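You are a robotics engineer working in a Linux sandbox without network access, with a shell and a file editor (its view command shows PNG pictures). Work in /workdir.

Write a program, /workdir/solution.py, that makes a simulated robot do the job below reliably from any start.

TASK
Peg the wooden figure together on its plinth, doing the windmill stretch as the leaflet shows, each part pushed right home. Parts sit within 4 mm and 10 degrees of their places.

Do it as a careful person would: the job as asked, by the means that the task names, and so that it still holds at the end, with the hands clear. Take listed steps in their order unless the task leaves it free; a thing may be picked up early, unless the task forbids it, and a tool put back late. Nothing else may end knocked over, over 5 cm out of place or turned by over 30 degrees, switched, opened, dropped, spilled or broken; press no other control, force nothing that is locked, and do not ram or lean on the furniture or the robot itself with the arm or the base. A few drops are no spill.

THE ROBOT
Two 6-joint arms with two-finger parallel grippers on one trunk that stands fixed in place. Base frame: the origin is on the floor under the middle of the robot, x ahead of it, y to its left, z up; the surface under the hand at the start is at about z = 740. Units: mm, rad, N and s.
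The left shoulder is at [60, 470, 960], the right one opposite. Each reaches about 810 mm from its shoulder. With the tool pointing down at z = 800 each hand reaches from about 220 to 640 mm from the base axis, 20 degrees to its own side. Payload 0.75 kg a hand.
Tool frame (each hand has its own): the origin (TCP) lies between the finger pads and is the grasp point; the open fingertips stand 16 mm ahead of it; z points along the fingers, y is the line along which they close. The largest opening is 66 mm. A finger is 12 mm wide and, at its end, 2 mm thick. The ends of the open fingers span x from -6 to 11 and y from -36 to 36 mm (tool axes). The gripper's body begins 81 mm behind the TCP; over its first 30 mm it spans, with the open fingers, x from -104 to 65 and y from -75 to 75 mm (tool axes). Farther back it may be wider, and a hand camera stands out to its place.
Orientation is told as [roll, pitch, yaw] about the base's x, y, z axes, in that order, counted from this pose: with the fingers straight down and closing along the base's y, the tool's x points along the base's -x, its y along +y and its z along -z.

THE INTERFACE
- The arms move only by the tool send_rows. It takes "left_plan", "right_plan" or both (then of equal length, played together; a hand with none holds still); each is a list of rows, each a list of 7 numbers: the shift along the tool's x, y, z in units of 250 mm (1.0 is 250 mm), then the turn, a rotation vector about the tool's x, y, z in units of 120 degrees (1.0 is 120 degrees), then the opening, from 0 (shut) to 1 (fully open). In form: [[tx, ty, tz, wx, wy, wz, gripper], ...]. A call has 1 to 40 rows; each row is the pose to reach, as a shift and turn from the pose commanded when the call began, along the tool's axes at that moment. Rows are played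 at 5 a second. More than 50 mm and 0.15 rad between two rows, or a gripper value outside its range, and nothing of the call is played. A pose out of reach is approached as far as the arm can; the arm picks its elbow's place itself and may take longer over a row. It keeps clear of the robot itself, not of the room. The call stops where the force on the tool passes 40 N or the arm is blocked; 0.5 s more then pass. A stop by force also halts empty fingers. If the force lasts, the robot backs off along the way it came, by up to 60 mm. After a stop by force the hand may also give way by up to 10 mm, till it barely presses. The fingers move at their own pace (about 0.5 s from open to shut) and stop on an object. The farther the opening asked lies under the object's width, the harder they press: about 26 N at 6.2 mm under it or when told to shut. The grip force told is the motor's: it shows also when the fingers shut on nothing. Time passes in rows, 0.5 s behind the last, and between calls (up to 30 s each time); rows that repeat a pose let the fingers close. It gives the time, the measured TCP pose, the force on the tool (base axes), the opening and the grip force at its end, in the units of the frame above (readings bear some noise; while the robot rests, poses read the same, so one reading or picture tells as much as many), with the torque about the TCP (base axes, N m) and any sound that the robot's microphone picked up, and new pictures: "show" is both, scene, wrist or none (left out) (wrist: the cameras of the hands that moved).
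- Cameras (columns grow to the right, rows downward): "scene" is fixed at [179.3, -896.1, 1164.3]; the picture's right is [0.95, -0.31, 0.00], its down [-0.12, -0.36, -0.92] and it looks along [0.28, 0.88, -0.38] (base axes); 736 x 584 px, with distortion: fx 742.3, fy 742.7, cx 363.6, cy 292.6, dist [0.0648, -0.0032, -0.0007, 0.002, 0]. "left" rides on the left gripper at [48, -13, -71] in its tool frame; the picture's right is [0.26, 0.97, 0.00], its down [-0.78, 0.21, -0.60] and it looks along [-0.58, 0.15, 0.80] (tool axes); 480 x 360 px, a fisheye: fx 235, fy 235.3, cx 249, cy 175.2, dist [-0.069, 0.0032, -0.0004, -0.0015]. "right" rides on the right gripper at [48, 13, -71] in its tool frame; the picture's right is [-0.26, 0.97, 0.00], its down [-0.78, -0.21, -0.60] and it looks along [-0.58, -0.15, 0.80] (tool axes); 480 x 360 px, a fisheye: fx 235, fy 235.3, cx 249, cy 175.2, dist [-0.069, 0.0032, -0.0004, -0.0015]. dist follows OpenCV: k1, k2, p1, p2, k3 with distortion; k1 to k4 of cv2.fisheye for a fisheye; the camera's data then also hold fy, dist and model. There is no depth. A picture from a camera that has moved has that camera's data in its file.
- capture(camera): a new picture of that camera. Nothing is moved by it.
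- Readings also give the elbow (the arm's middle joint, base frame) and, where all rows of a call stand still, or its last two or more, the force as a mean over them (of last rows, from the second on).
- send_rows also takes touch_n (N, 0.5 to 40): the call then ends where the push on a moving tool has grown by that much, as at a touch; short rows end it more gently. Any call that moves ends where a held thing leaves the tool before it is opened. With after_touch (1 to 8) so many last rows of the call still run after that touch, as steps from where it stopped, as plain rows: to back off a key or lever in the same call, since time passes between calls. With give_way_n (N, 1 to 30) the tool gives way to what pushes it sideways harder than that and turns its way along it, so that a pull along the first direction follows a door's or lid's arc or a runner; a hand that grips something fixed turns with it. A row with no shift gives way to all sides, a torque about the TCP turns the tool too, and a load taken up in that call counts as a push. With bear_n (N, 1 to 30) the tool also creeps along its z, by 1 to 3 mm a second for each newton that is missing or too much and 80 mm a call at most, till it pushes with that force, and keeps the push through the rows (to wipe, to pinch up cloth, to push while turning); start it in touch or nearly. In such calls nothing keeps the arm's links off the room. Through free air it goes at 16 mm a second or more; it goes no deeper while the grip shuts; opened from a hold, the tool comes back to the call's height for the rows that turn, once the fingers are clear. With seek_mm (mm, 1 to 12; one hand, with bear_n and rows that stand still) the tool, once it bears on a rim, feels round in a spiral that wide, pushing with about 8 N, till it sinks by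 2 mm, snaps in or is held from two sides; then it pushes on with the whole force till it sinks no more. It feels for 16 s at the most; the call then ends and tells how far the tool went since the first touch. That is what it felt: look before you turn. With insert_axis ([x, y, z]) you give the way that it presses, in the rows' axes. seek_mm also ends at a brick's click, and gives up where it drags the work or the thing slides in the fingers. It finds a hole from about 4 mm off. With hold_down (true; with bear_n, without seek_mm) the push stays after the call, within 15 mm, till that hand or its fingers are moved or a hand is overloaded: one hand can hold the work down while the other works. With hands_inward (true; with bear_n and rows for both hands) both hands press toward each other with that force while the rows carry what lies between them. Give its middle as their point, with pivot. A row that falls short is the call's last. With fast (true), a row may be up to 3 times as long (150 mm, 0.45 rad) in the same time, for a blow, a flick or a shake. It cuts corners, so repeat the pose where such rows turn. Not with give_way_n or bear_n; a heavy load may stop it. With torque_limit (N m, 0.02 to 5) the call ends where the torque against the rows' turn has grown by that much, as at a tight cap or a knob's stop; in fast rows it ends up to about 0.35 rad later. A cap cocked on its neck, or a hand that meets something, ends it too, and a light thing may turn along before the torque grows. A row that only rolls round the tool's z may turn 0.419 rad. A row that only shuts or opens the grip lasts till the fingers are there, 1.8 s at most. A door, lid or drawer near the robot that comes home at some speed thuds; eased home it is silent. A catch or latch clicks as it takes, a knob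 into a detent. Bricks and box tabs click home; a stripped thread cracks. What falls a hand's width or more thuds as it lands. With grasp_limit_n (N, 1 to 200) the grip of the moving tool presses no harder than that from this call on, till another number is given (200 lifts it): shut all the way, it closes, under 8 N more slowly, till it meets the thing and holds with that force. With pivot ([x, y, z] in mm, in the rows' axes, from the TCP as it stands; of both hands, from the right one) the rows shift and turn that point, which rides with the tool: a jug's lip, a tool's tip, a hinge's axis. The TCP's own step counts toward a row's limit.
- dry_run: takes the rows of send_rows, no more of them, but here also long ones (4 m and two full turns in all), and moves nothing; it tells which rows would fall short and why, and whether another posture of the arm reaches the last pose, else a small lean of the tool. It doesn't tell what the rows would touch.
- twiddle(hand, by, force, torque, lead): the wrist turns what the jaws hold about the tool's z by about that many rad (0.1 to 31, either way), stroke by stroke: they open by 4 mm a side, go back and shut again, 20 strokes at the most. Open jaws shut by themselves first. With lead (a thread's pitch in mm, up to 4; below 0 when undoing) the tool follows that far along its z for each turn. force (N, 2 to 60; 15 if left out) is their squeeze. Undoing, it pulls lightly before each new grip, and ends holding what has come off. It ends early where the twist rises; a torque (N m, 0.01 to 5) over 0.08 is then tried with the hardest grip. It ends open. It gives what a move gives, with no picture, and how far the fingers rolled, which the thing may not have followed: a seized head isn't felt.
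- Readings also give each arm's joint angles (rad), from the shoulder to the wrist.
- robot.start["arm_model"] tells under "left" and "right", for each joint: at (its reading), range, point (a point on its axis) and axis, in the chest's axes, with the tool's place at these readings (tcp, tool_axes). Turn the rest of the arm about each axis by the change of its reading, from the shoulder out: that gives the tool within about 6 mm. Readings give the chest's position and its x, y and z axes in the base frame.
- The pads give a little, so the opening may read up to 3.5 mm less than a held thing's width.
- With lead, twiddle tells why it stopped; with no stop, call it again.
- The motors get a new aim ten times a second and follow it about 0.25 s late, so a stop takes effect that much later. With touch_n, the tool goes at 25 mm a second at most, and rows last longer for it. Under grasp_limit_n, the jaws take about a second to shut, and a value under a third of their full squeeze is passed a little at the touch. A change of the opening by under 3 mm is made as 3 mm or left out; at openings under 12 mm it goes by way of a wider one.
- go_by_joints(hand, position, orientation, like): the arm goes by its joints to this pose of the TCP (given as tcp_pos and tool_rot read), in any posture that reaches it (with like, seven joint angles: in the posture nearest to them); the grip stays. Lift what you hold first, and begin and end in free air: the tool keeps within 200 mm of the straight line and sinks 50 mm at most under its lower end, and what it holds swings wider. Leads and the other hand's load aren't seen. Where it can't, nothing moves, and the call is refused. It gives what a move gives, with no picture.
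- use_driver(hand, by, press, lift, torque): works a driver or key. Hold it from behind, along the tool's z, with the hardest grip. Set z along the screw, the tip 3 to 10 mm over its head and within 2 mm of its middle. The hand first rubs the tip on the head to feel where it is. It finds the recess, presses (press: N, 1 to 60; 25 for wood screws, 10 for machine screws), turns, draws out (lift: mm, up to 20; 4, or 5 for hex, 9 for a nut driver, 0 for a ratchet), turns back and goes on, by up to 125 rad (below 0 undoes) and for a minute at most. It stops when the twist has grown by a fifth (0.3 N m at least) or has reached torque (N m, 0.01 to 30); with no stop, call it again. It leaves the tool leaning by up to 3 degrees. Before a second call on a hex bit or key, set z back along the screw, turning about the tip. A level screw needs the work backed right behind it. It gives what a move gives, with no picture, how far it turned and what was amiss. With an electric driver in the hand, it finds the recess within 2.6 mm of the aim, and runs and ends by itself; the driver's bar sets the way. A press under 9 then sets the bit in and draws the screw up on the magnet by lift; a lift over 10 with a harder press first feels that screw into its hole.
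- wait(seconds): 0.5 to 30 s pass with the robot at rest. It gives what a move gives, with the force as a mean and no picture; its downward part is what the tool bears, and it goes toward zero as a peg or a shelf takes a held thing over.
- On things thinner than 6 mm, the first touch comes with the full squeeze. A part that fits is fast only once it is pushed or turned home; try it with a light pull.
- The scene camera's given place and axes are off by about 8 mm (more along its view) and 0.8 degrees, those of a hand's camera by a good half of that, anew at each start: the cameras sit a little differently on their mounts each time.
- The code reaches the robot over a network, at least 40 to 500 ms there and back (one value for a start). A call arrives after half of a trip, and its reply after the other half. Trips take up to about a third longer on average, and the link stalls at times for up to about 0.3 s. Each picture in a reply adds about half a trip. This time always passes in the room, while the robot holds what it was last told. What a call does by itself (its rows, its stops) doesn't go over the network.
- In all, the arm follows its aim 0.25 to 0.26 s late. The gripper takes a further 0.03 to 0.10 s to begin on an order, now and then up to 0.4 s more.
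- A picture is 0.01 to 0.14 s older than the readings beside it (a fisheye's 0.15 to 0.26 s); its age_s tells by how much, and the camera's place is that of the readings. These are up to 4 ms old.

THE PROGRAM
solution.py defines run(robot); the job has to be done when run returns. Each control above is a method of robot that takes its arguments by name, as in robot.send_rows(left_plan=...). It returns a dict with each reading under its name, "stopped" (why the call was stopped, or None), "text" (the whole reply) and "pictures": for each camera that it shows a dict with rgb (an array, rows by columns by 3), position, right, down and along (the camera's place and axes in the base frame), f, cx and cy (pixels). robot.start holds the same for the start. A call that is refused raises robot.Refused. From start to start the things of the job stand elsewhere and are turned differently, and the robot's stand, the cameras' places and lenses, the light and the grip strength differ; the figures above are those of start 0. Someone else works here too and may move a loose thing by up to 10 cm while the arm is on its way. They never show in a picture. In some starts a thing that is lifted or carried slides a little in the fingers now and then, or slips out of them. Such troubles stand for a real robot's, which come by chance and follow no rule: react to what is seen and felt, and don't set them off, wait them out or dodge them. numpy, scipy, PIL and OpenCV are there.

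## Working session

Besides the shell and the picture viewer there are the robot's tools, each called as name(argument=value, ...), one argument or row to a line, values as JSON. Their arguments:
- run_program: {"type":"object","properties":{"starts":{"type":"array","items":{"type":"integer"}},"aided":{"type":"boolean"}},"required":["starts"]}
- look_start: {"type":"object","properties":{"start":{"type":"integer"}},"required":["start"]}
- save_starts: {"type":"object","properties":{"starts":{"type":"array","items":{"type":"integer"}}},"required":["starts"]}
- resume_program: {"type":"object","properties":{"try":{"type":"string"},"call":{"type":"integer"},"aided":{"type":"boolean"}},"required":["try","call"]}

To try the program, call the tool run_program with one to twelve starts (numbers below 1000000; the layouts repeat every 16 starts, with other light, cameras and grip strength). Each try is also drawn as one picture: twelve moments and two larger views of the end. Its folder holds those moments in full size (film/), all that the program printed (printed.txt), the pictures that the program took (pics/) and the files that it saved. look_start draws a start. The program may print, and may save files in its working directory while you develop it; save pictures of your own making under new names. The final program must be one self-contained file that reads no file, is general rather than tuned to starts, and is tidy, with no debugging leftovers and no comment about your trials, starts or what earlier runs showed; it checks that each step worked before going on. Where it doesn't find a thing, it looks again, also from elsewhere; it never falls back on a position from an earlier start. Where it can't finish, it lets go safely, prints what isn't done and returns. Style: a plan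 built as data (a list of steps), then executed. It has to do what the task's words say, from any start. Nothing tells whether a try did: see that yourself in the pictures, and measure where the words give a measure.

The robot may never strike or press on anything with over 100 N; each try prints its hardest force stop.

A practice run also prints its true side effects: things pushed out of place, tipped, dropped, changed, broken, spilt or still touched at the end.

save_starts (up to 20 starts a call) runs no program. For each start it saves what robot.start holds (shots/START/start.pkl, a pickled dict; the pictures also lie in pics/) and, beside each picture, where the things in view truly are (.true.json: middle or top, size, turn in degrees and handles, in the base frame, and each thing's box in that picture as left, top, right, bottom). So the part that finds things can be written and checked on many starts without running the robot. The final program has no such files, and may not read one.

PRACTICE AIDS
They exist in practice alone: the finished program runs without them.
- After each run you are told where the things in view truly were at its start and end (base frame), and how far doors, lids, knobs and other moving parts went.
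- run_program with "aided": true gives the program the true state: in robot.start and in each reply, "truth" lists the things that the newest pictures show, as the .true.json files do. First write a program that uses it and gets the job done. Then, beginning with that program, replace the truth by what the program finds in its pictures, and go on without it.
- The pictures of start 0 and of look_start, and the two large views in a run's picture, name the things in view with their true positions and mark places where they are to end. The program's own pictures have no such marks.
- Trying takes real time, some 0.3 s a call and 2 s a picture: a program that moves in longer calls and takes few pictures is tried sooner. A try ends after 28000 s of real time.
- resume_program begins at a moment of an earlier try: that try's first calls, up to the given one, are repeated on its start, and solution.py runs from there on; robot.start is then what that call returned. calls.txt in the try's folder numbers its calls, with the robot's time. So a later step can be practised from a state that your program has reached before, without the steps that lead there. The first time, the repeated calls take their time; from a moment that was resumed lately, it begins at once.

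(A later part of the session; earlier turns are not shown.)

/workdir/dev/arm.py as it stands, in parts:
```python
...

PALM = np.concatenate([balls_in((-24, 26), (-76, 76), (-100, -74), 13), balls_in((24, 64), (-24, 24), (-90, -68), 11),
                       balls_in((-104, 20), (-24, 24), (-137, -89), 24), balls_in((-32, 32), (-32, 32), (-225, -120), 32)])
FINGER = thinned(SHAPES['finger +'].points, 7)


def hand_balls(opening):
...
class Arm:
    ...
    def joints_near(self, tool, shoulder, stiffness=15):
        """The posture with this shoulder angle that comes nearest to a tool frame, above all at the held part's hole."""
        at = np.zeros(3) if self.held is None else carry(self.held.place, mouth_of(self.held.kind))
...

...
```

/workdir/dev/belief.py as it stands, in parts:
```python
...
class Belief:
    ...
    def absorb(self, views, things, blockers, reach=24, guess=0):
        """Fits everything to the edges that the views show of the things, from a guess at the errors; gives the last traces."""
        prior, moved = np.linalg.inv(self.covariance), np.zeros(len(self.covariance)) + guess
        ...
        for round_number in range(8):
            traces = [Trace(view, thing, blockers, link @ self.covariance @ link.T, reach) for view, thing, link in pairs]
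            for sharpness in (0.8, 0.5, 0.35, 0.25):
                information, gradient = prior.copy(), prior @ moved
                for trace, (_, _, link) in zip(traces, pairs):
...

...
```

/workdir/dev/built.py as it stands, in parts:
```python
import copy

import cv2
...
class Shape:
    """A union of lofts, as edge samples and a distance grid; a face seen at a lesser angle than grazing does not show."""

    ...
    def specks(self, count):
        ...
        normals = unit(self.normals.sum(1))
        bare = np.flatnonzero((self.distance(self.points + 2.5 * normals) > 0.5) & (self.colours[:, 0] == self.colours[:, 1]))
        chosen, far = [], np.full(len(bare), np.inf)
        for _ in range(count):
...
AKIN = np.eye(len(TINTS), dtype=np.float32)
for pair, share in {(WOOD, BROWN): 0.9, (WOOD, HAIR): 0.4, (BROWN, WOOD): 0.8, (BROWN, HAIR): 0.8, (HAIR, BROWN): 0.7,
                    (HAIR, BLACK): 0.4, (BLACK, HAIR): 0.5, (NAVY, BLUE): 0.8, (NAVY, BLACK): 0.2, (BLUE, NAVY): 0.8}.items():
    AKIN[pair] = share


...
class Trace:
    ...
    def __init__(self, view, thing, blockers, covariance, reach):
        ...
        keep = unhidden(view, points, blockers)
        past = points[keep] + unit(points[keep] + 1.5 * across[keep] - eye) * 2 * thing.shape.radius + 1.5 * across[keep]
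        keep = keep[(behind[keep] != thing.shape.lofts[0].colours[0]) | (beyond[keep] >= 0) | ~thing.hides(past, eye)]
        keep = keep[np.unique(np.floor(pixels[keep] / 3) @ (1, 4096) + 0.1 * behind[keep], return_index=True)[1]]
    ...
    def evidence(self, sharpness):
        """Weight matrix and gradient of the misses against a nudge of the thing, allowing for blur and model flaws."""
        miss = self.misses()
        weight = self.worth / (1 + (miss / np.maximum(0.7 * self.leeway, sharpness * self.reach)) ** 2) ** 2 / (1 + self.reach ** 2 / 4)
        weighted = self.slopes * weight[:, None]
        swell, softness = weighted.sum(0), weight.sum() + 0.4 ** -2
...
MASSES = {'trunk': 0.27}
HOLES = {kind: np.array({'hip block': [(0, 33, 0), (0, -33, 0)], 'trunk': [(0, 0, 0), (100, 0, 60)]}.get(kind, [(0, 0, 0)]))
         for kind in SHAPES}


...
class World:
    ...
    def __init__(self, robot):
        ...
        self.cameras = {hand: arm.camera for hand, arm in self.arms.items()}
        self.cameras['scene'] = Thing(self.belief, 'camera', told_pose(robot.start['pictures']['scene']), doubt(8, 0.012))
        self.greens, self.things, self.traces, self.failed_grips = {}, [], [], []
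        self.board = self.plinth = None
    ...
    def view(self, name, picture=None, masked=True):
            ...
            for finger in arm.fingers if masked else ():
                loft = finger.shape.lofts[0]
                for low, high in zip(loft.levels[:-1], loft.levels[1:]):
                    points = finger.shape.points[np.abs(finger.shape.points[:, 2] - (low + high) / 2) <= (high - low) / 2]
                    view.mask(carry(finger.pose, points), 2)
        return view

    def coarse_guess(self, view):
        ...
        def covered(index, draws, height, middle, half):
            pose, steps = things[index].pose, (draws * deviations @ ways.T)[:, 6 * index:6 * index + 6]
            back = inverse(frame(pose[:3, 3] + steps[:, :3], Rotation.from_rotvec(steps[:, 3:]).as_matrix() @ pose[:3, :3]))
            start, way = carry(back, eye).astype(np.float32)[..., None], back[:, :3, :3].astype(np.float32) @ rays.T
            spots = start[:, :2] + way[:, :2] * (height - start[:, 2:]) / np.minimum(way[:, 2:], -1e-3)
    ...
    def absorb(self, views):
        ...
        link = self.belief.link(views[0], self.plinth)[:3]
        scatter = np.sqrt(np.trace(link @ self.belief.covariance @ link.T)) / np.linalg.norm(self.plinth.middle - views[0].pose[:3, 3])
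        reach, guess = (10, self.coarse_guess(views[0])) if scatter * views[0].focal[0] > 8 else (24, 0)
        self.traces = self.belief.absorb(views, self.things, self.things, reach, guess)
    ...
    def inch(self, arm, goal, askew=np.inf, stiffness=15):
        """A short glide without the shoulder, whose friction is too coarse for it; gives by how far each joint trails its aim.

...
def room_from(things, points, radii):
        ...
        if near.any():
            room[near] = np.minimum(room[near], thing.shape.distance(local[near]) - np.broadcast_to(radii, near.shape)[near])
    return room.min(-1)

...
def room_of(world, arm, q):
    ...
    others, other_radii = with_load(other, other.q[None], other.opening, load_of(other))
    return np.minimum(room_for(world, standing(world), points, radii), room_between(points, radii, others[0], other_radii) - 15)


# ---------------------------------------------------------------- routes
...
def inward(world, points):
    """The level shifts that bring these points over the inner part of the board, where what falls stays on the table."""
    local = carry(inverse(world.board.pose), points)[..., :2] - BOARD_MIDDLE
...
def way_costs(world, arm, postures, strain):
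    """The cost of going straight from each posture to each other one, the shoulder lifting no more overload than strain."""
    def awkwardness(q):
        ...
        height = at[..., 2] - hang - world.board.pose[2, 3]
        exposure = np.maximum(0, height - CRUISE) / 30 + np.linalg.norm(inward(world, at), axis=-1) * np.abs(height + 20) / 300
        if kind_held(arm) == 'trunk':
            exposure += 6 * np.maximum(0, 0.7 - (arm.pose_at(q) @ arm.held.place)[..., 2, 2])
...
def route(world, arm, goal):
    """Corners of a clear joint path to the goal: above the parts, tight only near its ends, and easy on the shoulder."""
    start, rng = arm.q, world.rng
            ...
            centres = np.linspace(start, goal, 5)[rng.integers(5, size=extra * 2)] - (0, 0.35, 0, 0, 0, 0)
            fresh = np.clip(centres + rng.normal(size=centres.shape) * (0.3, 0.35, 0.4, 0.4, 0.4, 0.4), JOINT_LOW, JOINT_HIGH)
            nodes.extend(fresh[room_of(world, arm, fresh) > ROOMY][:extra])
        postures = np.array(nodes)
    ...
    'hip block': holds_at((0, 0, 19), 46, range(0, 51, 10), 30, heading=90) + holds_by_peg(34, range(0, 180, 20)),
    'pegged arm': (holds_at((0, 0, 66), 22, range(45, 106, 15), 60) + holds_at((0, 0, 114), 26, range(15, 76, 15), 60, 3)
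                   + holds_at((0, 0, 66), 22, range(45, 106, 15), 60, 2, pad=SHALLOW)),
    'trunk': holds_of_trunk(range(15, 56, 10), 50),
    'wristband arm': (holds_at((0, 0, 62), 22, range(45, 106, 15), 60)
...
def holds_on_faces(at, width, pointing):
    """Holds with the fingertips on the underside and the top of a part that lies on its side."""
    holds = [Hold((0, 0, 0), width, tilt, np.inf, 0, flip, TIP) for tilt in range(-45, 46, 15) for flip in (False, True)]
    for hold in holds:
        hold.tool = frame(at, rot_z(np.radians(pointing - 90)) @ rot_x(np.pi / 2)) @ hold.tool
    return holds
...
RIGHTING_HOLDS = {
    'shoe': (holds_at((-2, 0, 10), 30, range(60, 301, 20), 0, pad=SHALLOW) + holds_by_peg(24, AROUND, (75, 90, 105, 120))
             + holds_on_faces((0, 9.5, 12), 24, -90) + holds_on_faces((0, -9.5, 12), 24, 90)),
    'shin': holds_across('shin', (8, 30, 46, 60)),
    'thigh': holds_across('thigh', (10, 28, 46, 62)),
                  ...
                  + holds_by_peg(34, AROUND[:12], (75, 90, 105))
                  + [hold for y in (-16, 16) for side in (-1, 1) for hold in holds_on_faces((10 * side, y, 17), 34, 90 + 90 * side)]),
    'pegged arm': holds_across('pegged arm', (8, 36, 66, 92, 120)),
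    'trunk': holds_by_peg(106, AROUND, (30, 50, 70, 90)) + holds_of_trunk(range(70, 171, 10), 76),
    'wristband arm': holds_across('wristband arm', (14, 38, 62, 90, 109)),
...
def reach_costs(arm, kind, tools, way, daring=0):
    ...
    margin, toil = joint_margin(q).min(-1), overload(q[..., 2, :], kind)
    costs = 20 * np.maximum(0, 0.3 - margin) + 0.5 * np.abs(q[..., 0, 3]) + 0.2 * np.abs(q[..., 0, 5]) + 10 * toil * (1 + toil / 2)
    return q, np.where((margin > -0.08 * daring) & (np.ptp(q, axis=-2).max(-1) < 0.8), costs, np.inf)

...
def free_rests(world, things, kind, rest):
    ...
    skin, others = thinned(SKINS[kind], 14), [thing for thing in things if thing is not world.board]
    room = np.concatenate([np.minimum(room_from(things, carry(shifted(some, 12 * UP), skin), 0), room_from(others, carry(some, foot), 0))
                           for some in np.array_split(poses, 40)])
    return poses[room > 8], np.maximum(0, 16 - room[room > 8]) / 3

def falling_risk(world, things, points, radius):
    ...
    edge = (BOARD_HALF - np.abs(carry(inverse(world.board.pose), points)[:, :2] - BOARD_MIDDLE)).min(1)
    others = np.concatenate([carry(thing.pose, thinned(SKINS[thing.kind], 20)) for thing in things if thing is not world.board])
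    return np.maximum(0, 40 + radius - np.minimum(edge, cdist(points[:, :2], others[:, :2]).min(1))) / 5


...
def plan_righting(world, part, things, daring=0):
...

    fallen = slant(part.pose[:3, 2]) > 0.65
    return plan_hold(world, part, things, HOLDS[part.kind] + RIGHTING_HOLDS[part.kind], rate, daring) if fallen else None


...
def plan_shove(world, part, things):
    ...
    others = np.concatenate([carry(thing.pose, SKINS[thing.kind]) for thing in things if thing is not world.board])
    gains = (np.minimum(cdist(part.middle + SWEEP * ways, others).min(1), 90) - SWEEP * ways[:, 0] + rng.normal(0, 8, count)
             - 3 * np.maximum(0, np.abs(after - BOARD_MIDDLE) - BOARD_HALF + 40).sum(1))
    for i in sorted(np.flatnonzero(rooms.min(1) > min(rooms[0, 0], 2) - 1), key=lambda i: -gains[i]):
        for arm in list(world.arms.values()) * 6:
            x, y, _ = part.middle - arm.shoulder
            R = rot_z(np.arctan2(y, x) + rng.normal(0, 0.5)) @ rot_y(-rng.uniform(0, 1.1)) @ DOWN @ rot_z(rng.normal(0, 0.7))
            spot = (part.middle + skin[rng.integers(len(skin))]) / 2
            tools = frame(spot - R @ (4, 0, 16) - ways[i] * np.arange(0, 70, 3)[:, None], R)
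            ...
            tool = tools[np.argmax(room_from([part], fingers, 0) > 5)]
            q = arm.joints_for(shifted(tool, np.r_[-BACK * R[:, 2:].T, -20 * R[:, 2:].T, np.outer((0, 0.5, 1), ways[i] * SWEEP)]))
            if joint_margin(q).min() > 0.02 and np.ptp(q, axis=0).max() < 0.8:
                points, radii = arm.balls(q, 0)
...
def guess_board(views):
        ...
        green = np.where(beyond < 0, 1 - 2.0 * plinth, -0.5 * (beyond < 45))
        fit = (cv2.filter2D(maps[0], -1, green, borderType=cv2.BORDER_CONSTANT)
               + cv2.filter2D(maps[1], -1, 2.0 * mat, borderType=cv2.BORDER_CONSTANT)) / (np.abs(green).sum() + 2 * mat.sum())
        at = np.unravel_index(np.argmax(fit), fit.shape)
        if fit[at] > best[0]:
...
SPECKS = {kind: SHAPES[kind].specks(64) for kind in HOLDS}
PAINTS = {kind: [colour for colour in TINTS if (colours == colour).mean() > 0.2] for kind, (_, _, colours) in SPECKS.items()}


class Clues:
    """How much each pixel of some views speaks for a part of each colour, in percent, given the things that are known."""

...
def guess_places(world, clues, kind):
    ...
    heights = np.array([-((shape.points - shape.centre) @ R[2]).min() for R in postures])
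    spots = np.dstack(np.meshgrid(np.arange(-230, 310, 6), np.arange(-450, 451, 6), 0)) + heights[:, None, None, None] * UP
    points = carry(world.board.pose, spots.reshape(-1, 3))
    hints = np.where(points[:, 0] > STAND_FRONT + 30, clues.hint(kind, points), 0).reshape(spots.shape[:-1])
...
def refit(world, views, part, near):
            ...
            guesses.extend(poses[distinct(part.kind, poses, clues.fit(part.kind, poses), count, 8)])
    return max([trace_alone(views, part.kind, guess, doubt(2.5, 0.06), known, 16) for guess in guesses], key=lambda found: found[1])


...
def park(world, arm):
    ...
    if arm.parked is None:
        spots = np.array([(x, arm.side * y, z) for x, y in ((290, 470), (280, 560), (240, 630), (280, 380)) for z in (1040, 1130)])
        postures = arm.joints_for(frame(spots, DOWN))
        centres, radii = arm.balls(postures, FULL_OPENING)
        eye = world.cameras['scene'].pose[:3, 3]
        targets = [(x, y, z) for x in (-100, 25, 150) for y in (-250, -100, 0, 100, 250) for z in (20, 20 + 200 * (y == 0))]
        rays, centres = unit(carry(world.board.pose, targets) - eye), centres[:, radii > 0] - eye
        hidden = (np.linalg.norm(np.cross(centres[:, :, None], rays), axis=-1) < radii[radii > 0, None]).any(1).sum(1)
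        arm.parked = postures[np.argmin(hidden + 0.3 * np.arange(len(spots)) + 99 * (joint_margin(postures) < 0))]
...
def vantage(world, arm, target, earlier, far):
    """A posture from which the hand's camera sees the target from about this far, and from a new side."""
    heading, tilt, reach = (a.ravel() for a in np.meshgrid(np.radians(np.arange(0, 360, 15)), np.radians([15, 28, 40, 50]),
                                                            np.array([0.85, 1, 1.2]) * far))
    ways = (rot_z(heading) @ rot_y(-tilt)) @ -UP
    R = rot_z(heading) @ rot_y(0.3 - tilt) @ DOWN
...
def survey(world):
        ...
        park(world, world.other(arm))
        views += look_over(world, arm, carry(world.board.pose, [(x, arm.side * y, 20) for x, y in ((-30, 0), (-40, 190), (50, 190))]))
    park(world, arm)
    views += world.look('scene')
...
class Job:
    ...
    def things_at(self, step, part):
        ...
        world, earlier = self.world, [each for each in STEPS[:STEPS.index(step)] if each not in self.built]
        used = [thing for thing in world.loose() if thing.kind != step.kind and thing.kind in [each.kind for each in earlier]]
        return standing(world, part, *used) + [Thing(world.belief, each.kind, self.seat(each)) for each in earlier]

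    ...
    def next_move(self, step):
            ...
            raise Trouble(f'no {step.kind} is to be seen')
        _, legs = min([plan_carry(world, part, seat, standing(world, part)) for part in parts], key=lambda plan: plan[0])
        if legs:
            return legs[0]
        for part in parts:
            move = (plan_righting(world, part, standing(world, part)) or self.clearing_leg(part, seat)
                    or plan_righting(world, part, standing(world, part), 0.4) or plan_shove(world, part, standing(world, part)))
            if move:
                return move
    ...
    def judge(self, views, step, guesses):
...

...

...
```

```bash
cd /workdir; cat > /tmp/e.py <<'E'
import sys; sys.path.insert(0,'/workdir/tools')
from sub import sub
sub('geom.py','import copy\n','''"""Pegs the wooden figure together on its plinth, in the windmill stretch that the leaflet shows.

The plan is the list STEPS, in the last section. The sections before it hold the means: the kit's shapes are fitted to
the edges in every picture, which keeps one belief about the parts, the cameras and the arms' errors up to date, and
each carry is planned and steered from that belief. Units are mm, rad and N.
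"""
import copy
''')
sub('geom.py','"""A union of lofts, as edge samples and a distance grid; a face seen at a lesser angle than grazing does not show."""','"""A union of lofts, as edge samples and a distance grid; faces seen at less than grazing do not show."""')
sub('geom.py','''        bare = np.flatnonzero((self.distance(self.points + 2.5 * normals) > 0.5) & (self.colours[:, 0] == self.colours[:, 1]))
''','''        plain = self.colours[:, 0] == self.colours[:, 1]
        bare = np.flatnonzero(plain & (self.distance(self.points + 2.5 * normals) > 0.5))
''')
sub('cam.py','''for pair, share in {(WOOD, BROWN): 0.9, (WOOD, HAIR): 0.4, (BROWN, WOOD): 0.8, (BROWN, HAIR): 0.8, (HAIR, BROWN): 0.7,
                    (HAIR, BLACK): 0.4, (BLACK, HAIR): 0.5, (NAVY, BLUE): 0.8, (NAVY, BLACK): 0.2, (BLUE, NAVY): 0.8}.items():
    AKIN[pair] = share
''','''AKIN[WOOD, [BROWN, HAIR]] = 0.9, 0.4
AKIN[BROWN, [WOOD, HAIR]] = 0.8, 0.8
AKIN[HAIR, [BROWN, BLACK]] = 0.7, 0.4
AKIN[BLACK, HAIR] = 0.5
AKIN[NAVY, [BLUE, BLACK]] = 0.8, 0.2
AKIN[BLUE, NAVY] = 0.8
''')
sub('cam.py','''        past = points[keep] + unit(points[keep] + 1.5 * across[keep] - eye) * 2 * thing.shape.radius + 1.5 * across[keep]
''','''        beside = points[keep] + 1.5 * across[keep]
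        past = beside + unit(beside - eye) * 2 * thing.shape.radius
''')
sub('cam.py','''        miss = self.misses()
        weight = self.worth / (1 + (miss / np.maximum(0.7 * self.leeway, sharpness * self.reach)) ** 2) ** 2 / (1 + self.reach ** 2 / 4)
''','''        miss, tolerance = self.misses(), np.maximum(0.7 * self.leeway, sharpness * self.reach)
        weight = self.worth / (1 + (miss / tolerance) ** 2) ** 2 / (1 + self.reach ** 2 / 4)
''')
sub('kit.py','''HOLES = {kind: np.array({'hip block': [(0, 33, 0), (0, -33, 0)], 'trunk': [(0, 0, 0), (100, 0, 60)]}.get(kind, [(0, 0, 0)]))
         for kind in SHAPES}
''','''HOLES = {**dict.fromkeys(SHAPES, np.zeros((1, 3))),
         'hip block': np.array([(0, 33, 0), (0, -33, 0)]), 'trunk': np.array([(0, 0, 0), (100, 0, 60)])}
''')
sub('belief.py','"""Fits everything to the edges that the views show of the things, from a guess at the errors; gives the last traces."""','"""Fits everything to the things\' edges in the views, from a guess at the errors; gives the last traces."""')
sub('belief.py','''            traces = [Trace(view, thing, blockers, link @ self.covariance @ link.T, reach) for view, thing, link in pairs]
''','''            traces = [Trace(view, thing, blockers, link @ self.covariance @ link.T, reach)
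                      for view, thing, link in pairs]
''')
sub('arm.py','''PALM = np.concatenate([balls_in((-24, 26), (-76, 76), (-100, -74), 13), balls_in((24, 64), (-24, 24), (-90, -68), 11),
                       balls_in((-104, 20), (-24, 24), (-137, -89), 24), balls_in((-32, 32), (-32, 32), (-225, -120), 32)])
''','''PALM = np.concatenate([balls_in((-24, 26), (-76, 76), (-100, -74), 13),
                       balls_in((24, 64), (-24, 24), (-90, -68), 11),
                       balls_in((-104, 20), (-24, 24), (-137, -89), 24),
                       balls_in((-32, 32), (-32, 32), (-225, -120), 32)])
''')
sub('arm.py','"""The posture with this shoulder angle that comes nearest to a tool frame, above all at the held part\'s hole."""','"""The posture with this shoulder angle that comes nearest to a tool frame, above all at the load\'s hole."""')
sub('world.py','''        self.cameras['scene'] = Thing(self.belief, 'camera', told_pose(robot.start['pictures']['scene']), doubt(8, 0.012))
''','''        scene = told_pose(robot.start['pictures']['scene'])
        self.cameras['scene'] = Thing(self.belief, 'camera', scene, doubt(8, 0.012))
''')
sub('world.py','''                loft = finger.shape.lofts[0]
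                for low, high in zip(loft.levels[:-1], loft.levels[1:]):
                    points = finger.shape.points[np.abs(finger.shape.points[:, 2] - (low + high) / 2) <= (high - low) / 2]
                    view.mask(carry(finger.pose, points), 2)
''','''                points, levels = finger.shape.points, finger.shape.lofts[0].levels
                for low, high in zip(levels[:-1], levels[1:]):
                    view.mask(carry(finger.pose, points[(low <= points[:, 2]) & (points[:, 2] <= high)]), 2)
''')
sub('world.py','''            back = inverse(frame(pose[:3, 3] + steps[:, :3], Rotation.from_rotvec(steps[:, 3:]).as_matrix() @ pose[:3, :3]))
''','''            turns = Rotation.from_rotvec(steps[:, 3:]).as_matrix()
            back = inverse(frame(pose[:3, 3] + steps[:, :3], turns @ pose[:3, :3]))
''')
sub('world.py','''        scatter = np.sqrt(np.trace(link @ self.belief.covariance @ link.T)) / np.linalg.norm(self.plinth.middle - views[0].pose[:3, 3])
''','''        far = np.linalg.norm(self.plinth.middle - views[0].pose[:3, 3])
        scatter = np.sqrt(np.trace(link @ self.belief.covariance @ link.T)) / far
''')
sub('world.py','"""A short glide without the shoulder, whose friction is too coarse for it; gives by how far each joint trails its aim.','"""A short glide without the shoulder, whose friction is too coarse; gives how far each joint trails its aim.')
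sub('room.py','''            room[near] = np.minimum(room[near], thing.shape.distance(local[near]) - np.broadcast_to(radii, near.shape)[near])
''','''            gaps = thing.shape.distance(local[near]) - np.broadcast_to(radii, near.shape)[near]
            room[near] = np.minimum(room[near], gaps)
''')
sub('room.py','''    return np.minimum(room_for(world, standing(world), points, radii), room_between(points, radii, others[0], other_radii) - 15)
''','''    return np.minimum(room_for(world, standing(world), points, radii),
                      room_between(points, radii, others[0], other_radii) - 15)
''')
sub('room.py','"""The level shifts that bring these points over the inner part of the board, where what falls stays on the table."""','"""The level shifts that bring these points well over the board, where what falls stays on the table."""')
sub('room.py','"""The cost of going straight from each posture to each other one, the shoulder lifting no more overload than strain."""','"""The cost of going straight from each posture to each other, the shoulder lifting an overload up to strain."""')
sub('room.py','''        exposure = np.maximum(0, height - CRUISE) / 30 + np.linalg.norm(inward(world, at), axis=-1) * np.abs(height + 20) / 300
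''','''        outward = np.linalg.norm(inward(world, at), axis=-1)
        exposure = np.maximum(0, height - CRUISE) / 30 + outward * np.abs(height + 20) / 300
''')
sub('room.py','"""Corners of a clear joint path to the goal: above the parts, tight only near its ends, and easy on the shoulder."""','"""Corners of a clear joint path to the goal: above the parts, tight only near its ends, easy on the shoulder."""')
sub('room.py','''            fresh = np.clip(centres + rng.normal(size=centres.shape) * (0.3, 0.35, 0.4, 0.4, 0.4, 0.4), JOINT_LOW, JOINT_HIGH)
''','''            fresh = np.clip(rng.normal(centres, (0.3, 0.35, 0.4, 0.4, 0.4, 0.4)), JOINT_LOW, JOINT_HIGH)
''')
sub('holds.py','''    'pegged arm': (holds_at((0, 0, 66), 22, range(45, 106, 15), 60) + holds_at((0, 0, 114), 26, range(15, 76, 15), 60, 3)
''','''    'pegged arm': (holds_at((0, 0, 66), 22, range(45, 106, 15), 60)
                   + holds_at((0, 0, 114), 26, range(15, 76, 15), 60, 3)
''')
sub('holds.py','''    holds = [Hold((0, 0, 0), width, tilt, np.inf, 0, flip, TIP) for tilt in range(-45, 46, 15) for flip in (False, True)]
''','''    holds = [Hold((0, 0, 0), width, tilt, np.inf, 0, flip, TIP)
             for tilt in range(-45, 46, 15) for flip in (False, True)]
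''')
sub('holds.py','''    'shoe': (holds_at((-2, 0, 10), 30, range(60, 301, 20), 0, pad=SHALLOW) + holds_by_peg(24, AROUND, (75, 90, 105, 120))
''','''    'shoe': (holds_at((-2, 0, 10), 30, range(60, 301, 20), 0, pad=SHALLOW)
             + holds_by_peg(24, AROUND, (75, 90, 105, 120))
''')
sub('holds.py','''                  + [hold for y in (-16, 16) for side in (-1, 1) for hold in holds_on_faces((10 * side, y, 17), 34, 90 + 90 * side)]),
''','''                  + [hold for y in (-16, 16) for side in (-1, 1)
                     for hold in holds_on_faces((10 * side, y, 17), 34, 90 + 90 * side)]),
''')
sub('holds.py','''    costs = 20 * np.maximum(0, 0.3 - margin) + 0.5 * np.abs(q[..., 0, 3]) + 0.2 * np.abs(q[..., 0, 5]) + 10 * toil * (1 + toil / 2)
''','''    twist = 0.5 * np.abs(q[..., 0, 3]) + 0.2 * np.abs(q[..., 0, 5])
    costs = 20 * np.maximum(0, 0.3 - margin) + twist + 10 * toil * (1 + toil / 2)
''')
sub('holds.py','''    room = np.concatenate([np.minimum(room_from(things, carry(shifted(some, 12 * UP), skin), 0), room_from(others, carry(some, foot), 0))
                           for some in np.array_split(poses, 40)])
''','''    room = np.concatenate([np.minimum(room_from(things, carry(shifted(some, 12 * UP), skin), 0),
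                                      room_from(others, carry(some, foot), 0)) for some in np.array_split(poses, 40)])
''')
sub('holds.py','''    others = np.concatenate([carry(thing.pose, thinned(SKINS[thing.kind], 20)) for thing in things if thing is not world.board])
''','''    others = np.concatenate([carry(thing.pose, thinned(SKINS[thing.kind], 20))
                             for thing in things if thing is not world.board])
''')
sub('holds.py','''    fallen = slant(part.pose[:3, 2]) > 0.65
    return plan_hold(world, part, things, HOLDS[part.kind] + RIGHTING_HOLDS[part.kind], rate, daring) if fallen else None
''','''    if slant(part.pose[:3, 2]) < 0.65:
        return None
    return plan_hold(world, part, things, HOLDS[part.kind] + RIGHTING_HOLDS[part.kind], rate, daring)
''')
sub('holds.py','''    gains = (np.minimum(cdist(part.middle + SWEEP * ways, others).min(1), 90) - SWEEP * ways[:, 0] + rng.normal(0, 8, count)
             - 3 * np.maximum(0, np.abs(after - BOARD_MIDDLE) - BOARD_HALF + 40).sum(1))
''','''    gains = (np.minimum(cdist(part.middle + SWEEP * ways, others).min(1), 90) - SWEEP * ways[:, 0]
             - 3 * np.maximum(0, np.abs(after - BOARD_MIDDLE) - BOARD_HALF + 40).sum(1) + rng.normal(0, 8, count))
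''')
sub('holds.py','''            R = rot_z(np.arctan2(y, x) + rng.normal(0, 0.5)) @ rot_y(-rng.uniform(0, 1.1)) @ DOWN @ rot_z(rng.normal(0, 0.7))
''','''            heading, tilt, roll = rng.normal(np.arctan2(y, x), 0.5), rng.uniform(0, 1.1), rng.normal(0, 0.7)
            R = rot_z(heading) @ rot_y(-tilt) @ DOWN @ rot_z(roll)
''')
sub('holds.py','''            q = arm.joints_for(shifted(tool, np.r_[-BACK * R[:, 2:].T, -20 * R[:, 2:].T, np.outer((0, 0.5, 1), ways[i] * SWEEP)]))
''','''            shifts = np.r_[np.outer((-BACK, -20), R[:, 2]), np.outer((0, 0.5, 1), ways[i] * SWEEP)]
            q = arm.joints_for(shifted(tool, shifts))
''')
sub('find.py','''        fit = (cv2.filter2D(maps[0], -1, green, borderType=cv2.BORDER_CONSTANT)
               + cv2.filter2D(maps[1], -1, 2.0 * mat, borderType=cv2.BORDER_CONSTANT)) / (np.abs(green).sum() + 2 * mat.sum())
''','''        fit = sum(cv2.filter2D(votes, -1, kernel, borderType=cv2.BORDER_CONSTANT)
                  for votes, kernel in zip(maps, (green, 2.0 * mat))) / (np.abs(green).sum() + 2 * mat.sum())
''')
sub('find.py','''PAINTS = {kind: [colour for colour in TINTS if (colours == colour).mean() > 0.2] for kind, (_, _, colours) in SPECKS.items()}
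''','''PAINTS = {kind: [colour for colour in TINTS if (colours == colour).mean() > 0.2]
          for kind, (_, _, colours) in SPECKS.items()}
''')
sub('find.py','"""How much each pixel of some views speaks for a part of each colour, in percent, given the things that are known."""','"""How much each pixel of some views speaks for a part of each colour, in percent, given the known things."""')
sub('find.py','''    spots = np.dstack(np.meshgrid(np.arange(-230, 310, 6), np.arange(-450, 451, 6), 0)) + heights[:, None, None, None] * UP
''','''    grid = np.dstack(np.meshgrid(np.arange(-230, 310, 6), np.arange(-450, 451, 6), 0))
    spots = grid + heights[:, None, None, None] * UP
''')
sub('find.py','''    return max([trace_alone(views, part.kind, guess, doubt(2.5, 0.06), known, 16) for guess in guesses], key=lambda found: found[1])
''','''    fits = [trace_alone(views, part.kind, guess, doubt(2.5, 0.06), known, 16) for guess in guesses]
    return max(fits, key=lambda found: found[1])
''')
sub('find.py','''        spots = np.array([(x, arm.side * y, z) for x, y in ((290, 470), (280, 560), (240, 630), (280, 380)) for z in (1040, 1130)])
''','''        spots = np.array([(x, arm.side * y, z) for x, y in ((290, 470), (280, 560), (240, 630), (280, 380))
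                          for z in (1040, 1130)])
''')
sub('find.py','''        targets = [(x, y, z) for x in (-100, 25, 150) for y in (-250, -100, 0, 100, 250) for z in (20, 20 + 200 * (y == 0))]
''','''        targets = [(x, y, z) for x in (-100, 25, 150) for y in (-250, -100, 0, 100, 250)
                   for z in (20, 20 + 200 * (y == 0))]
''')
sub('find.py','''    heading, tilt, reach = (a.ravel() for a in np.meshgrid(np.radians(np.arange(0, 360, 15)), np.radians([15, 28, 40, 50]),
                                                            np.array([0.85, 1, 1.2]) * far))
''','''    choices = np.meshgrid(np.radians(AROUND), np.radians([15, 28, 40, 50]), np.array([0.85, 1, 1.2]) * far)
    heading, tilt, reach = np.reshape(choices, (3, -1))
''')
sub('find.py','''        views += look_over(world, arm, carry(world.board.pose, [(x, arm.side * y, 20) for x, y in ((-30, 0), (-40, 190), (50, 190))]))
''','''        targets = [(x, arm.side * y, 20) for x, y in ((-30, 0), (-40, 190), (50, 190))]
        views += look_over(world, arm, carry(world.board.pose, targets))
''')
sub('handle.py','"""Carries the held part over the pose that goal() gives, turned about its hole as suits the arm; gives that turn."""','"""Carries the held part over the pose that goal() gives, spun about its hole as suits the arm; gives the spin."""')
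sub('handle.py','''    _, best = stance(world, standing(world), arm, part.kind, holding(part, goal() @ spins), arm.opening + 12, way, daring=1)
''','''    tools = holding(part, goal() @ spins)
    _, best = stance(world, standing(world), arm, part.kind, tools, arm.opening + 12, way, daring=1)
''')
sub('handle.py','"""How far the holes of such a part stand proud of their pegs\' feet, how far aside, and by how many radians it leans."""','"""How far the holes of such a part stand proud of their pegs\' feet, how far aside, and how far it leans."""')
sub('job.py','''        used = [thing for thing in world.loose() if thing.kind != step.kind and thing.kind in [each.kind for each in earlier]]
''','''        kinds = {each.kind for each in earlier} - {step.kind}
        used = [thing for thing in world.loose() if thing.kind in kinds]
''')
sub('job.py','''        _, legs = min([plan_carry(world, part, seat, standing(world, part)) for part in parts], key=lambda plan: plan[0])
''','''        plans = [plan_carry(world, part, seat, standing(world, part)) for part in parts]
        _, legs = min(plans, key=lambda plan: plan[0])
''')
sub('job.py','''            move = (plan_righting(world, part, standing(world, part)) or self.clearing_leg(part, seat)
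                    or plan_righting(world, part, standing(world, part), 0.4) or plan_shove(world, part, standing(world, part)))
''','''            things = standing(world, part)
            move = (plan_righting(world, part, things) or self.clearing_leg(part, seat)
                    or plan_righting(world, part, things, 0.4) or plan_shove(world, part, things))
''')
sub('job.py','''        poses, edges = zip(trace_alone(views, part.kind, seat, doubt(0.7, 0.007), known), refit(world, views, part, guesses))
''','''        poses, edges = zip(trace_alone(views, part.kind, seat, doubt(0.7, 0.007), known),
                           refit(world, views, part, guesses))
''')
sub('job.py','"""Brings home the lowest part that stands proud, or else the leaning figure by a part that it holds together well by."""','"""Brings home the lowest part that stands proud, or else the leaning figure by its best handle."""')
sub('job.py','''            leg = plan_hold(world, self.built[step], standing(world, self.built[step]), HOLDS[step.kind], lambda hold: hold.cost)
''','''            part = self.built[step]
            leg = plan_hold(world, part, standing(world, part), HOLDS[step.kind], lambda hold: hold.cost)
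''')
sub('job.py','''        return len(self.troubles) > MOST_TROUBLES or any(self.troubles.count(each) > MOST_REPEATS for each in self.troubles)
''','''        repeats = max(map(self.troubles.count, self.troubles), default=0)
        return len(self.troubles) > MOST_TROUBLES or repeats > MOST_REPEATS
''')
E
python3 /tmp/e.py; python3 tools/build.py; awk 'length>120' dev/built.py; python3 -m pyflakes dev/built.py 2>&1 | head; cd dev; python3 -c "
import built as B, numpy as np, importlib.util as u
s=u.spec_from_file_location('o','/workdir/old/final_043.py'); O=u.module_from_spec(s); s.loader.exec_module(O)
print(np.array_equal(B.AKIN,O.AKIN), all(np.array_equal(B.HOLES[k],O.HOLES[k]) for k in O.HOLES), np.array_equal(B.PALM,O.PALM))
for f in ('finger +',):
    p=B.SHAPES[f].points; L=B.SHAPES[f].lofts[0].levels
    print([(((a<=p[:,2])&(p[:,2]<=b))==(np.abs(p[:,2]-(a+b)/2)<=(b-a)/2)).all() for a,b in zip(L[:-1],L[1:])])
"
```

```text
2557 lines
python3.13: No module named pyflakes
True True True
[np.True_, np.True_, np.True_, np.True_, np.True_, np.True_, np.True_, np.True_, np.True_]
```

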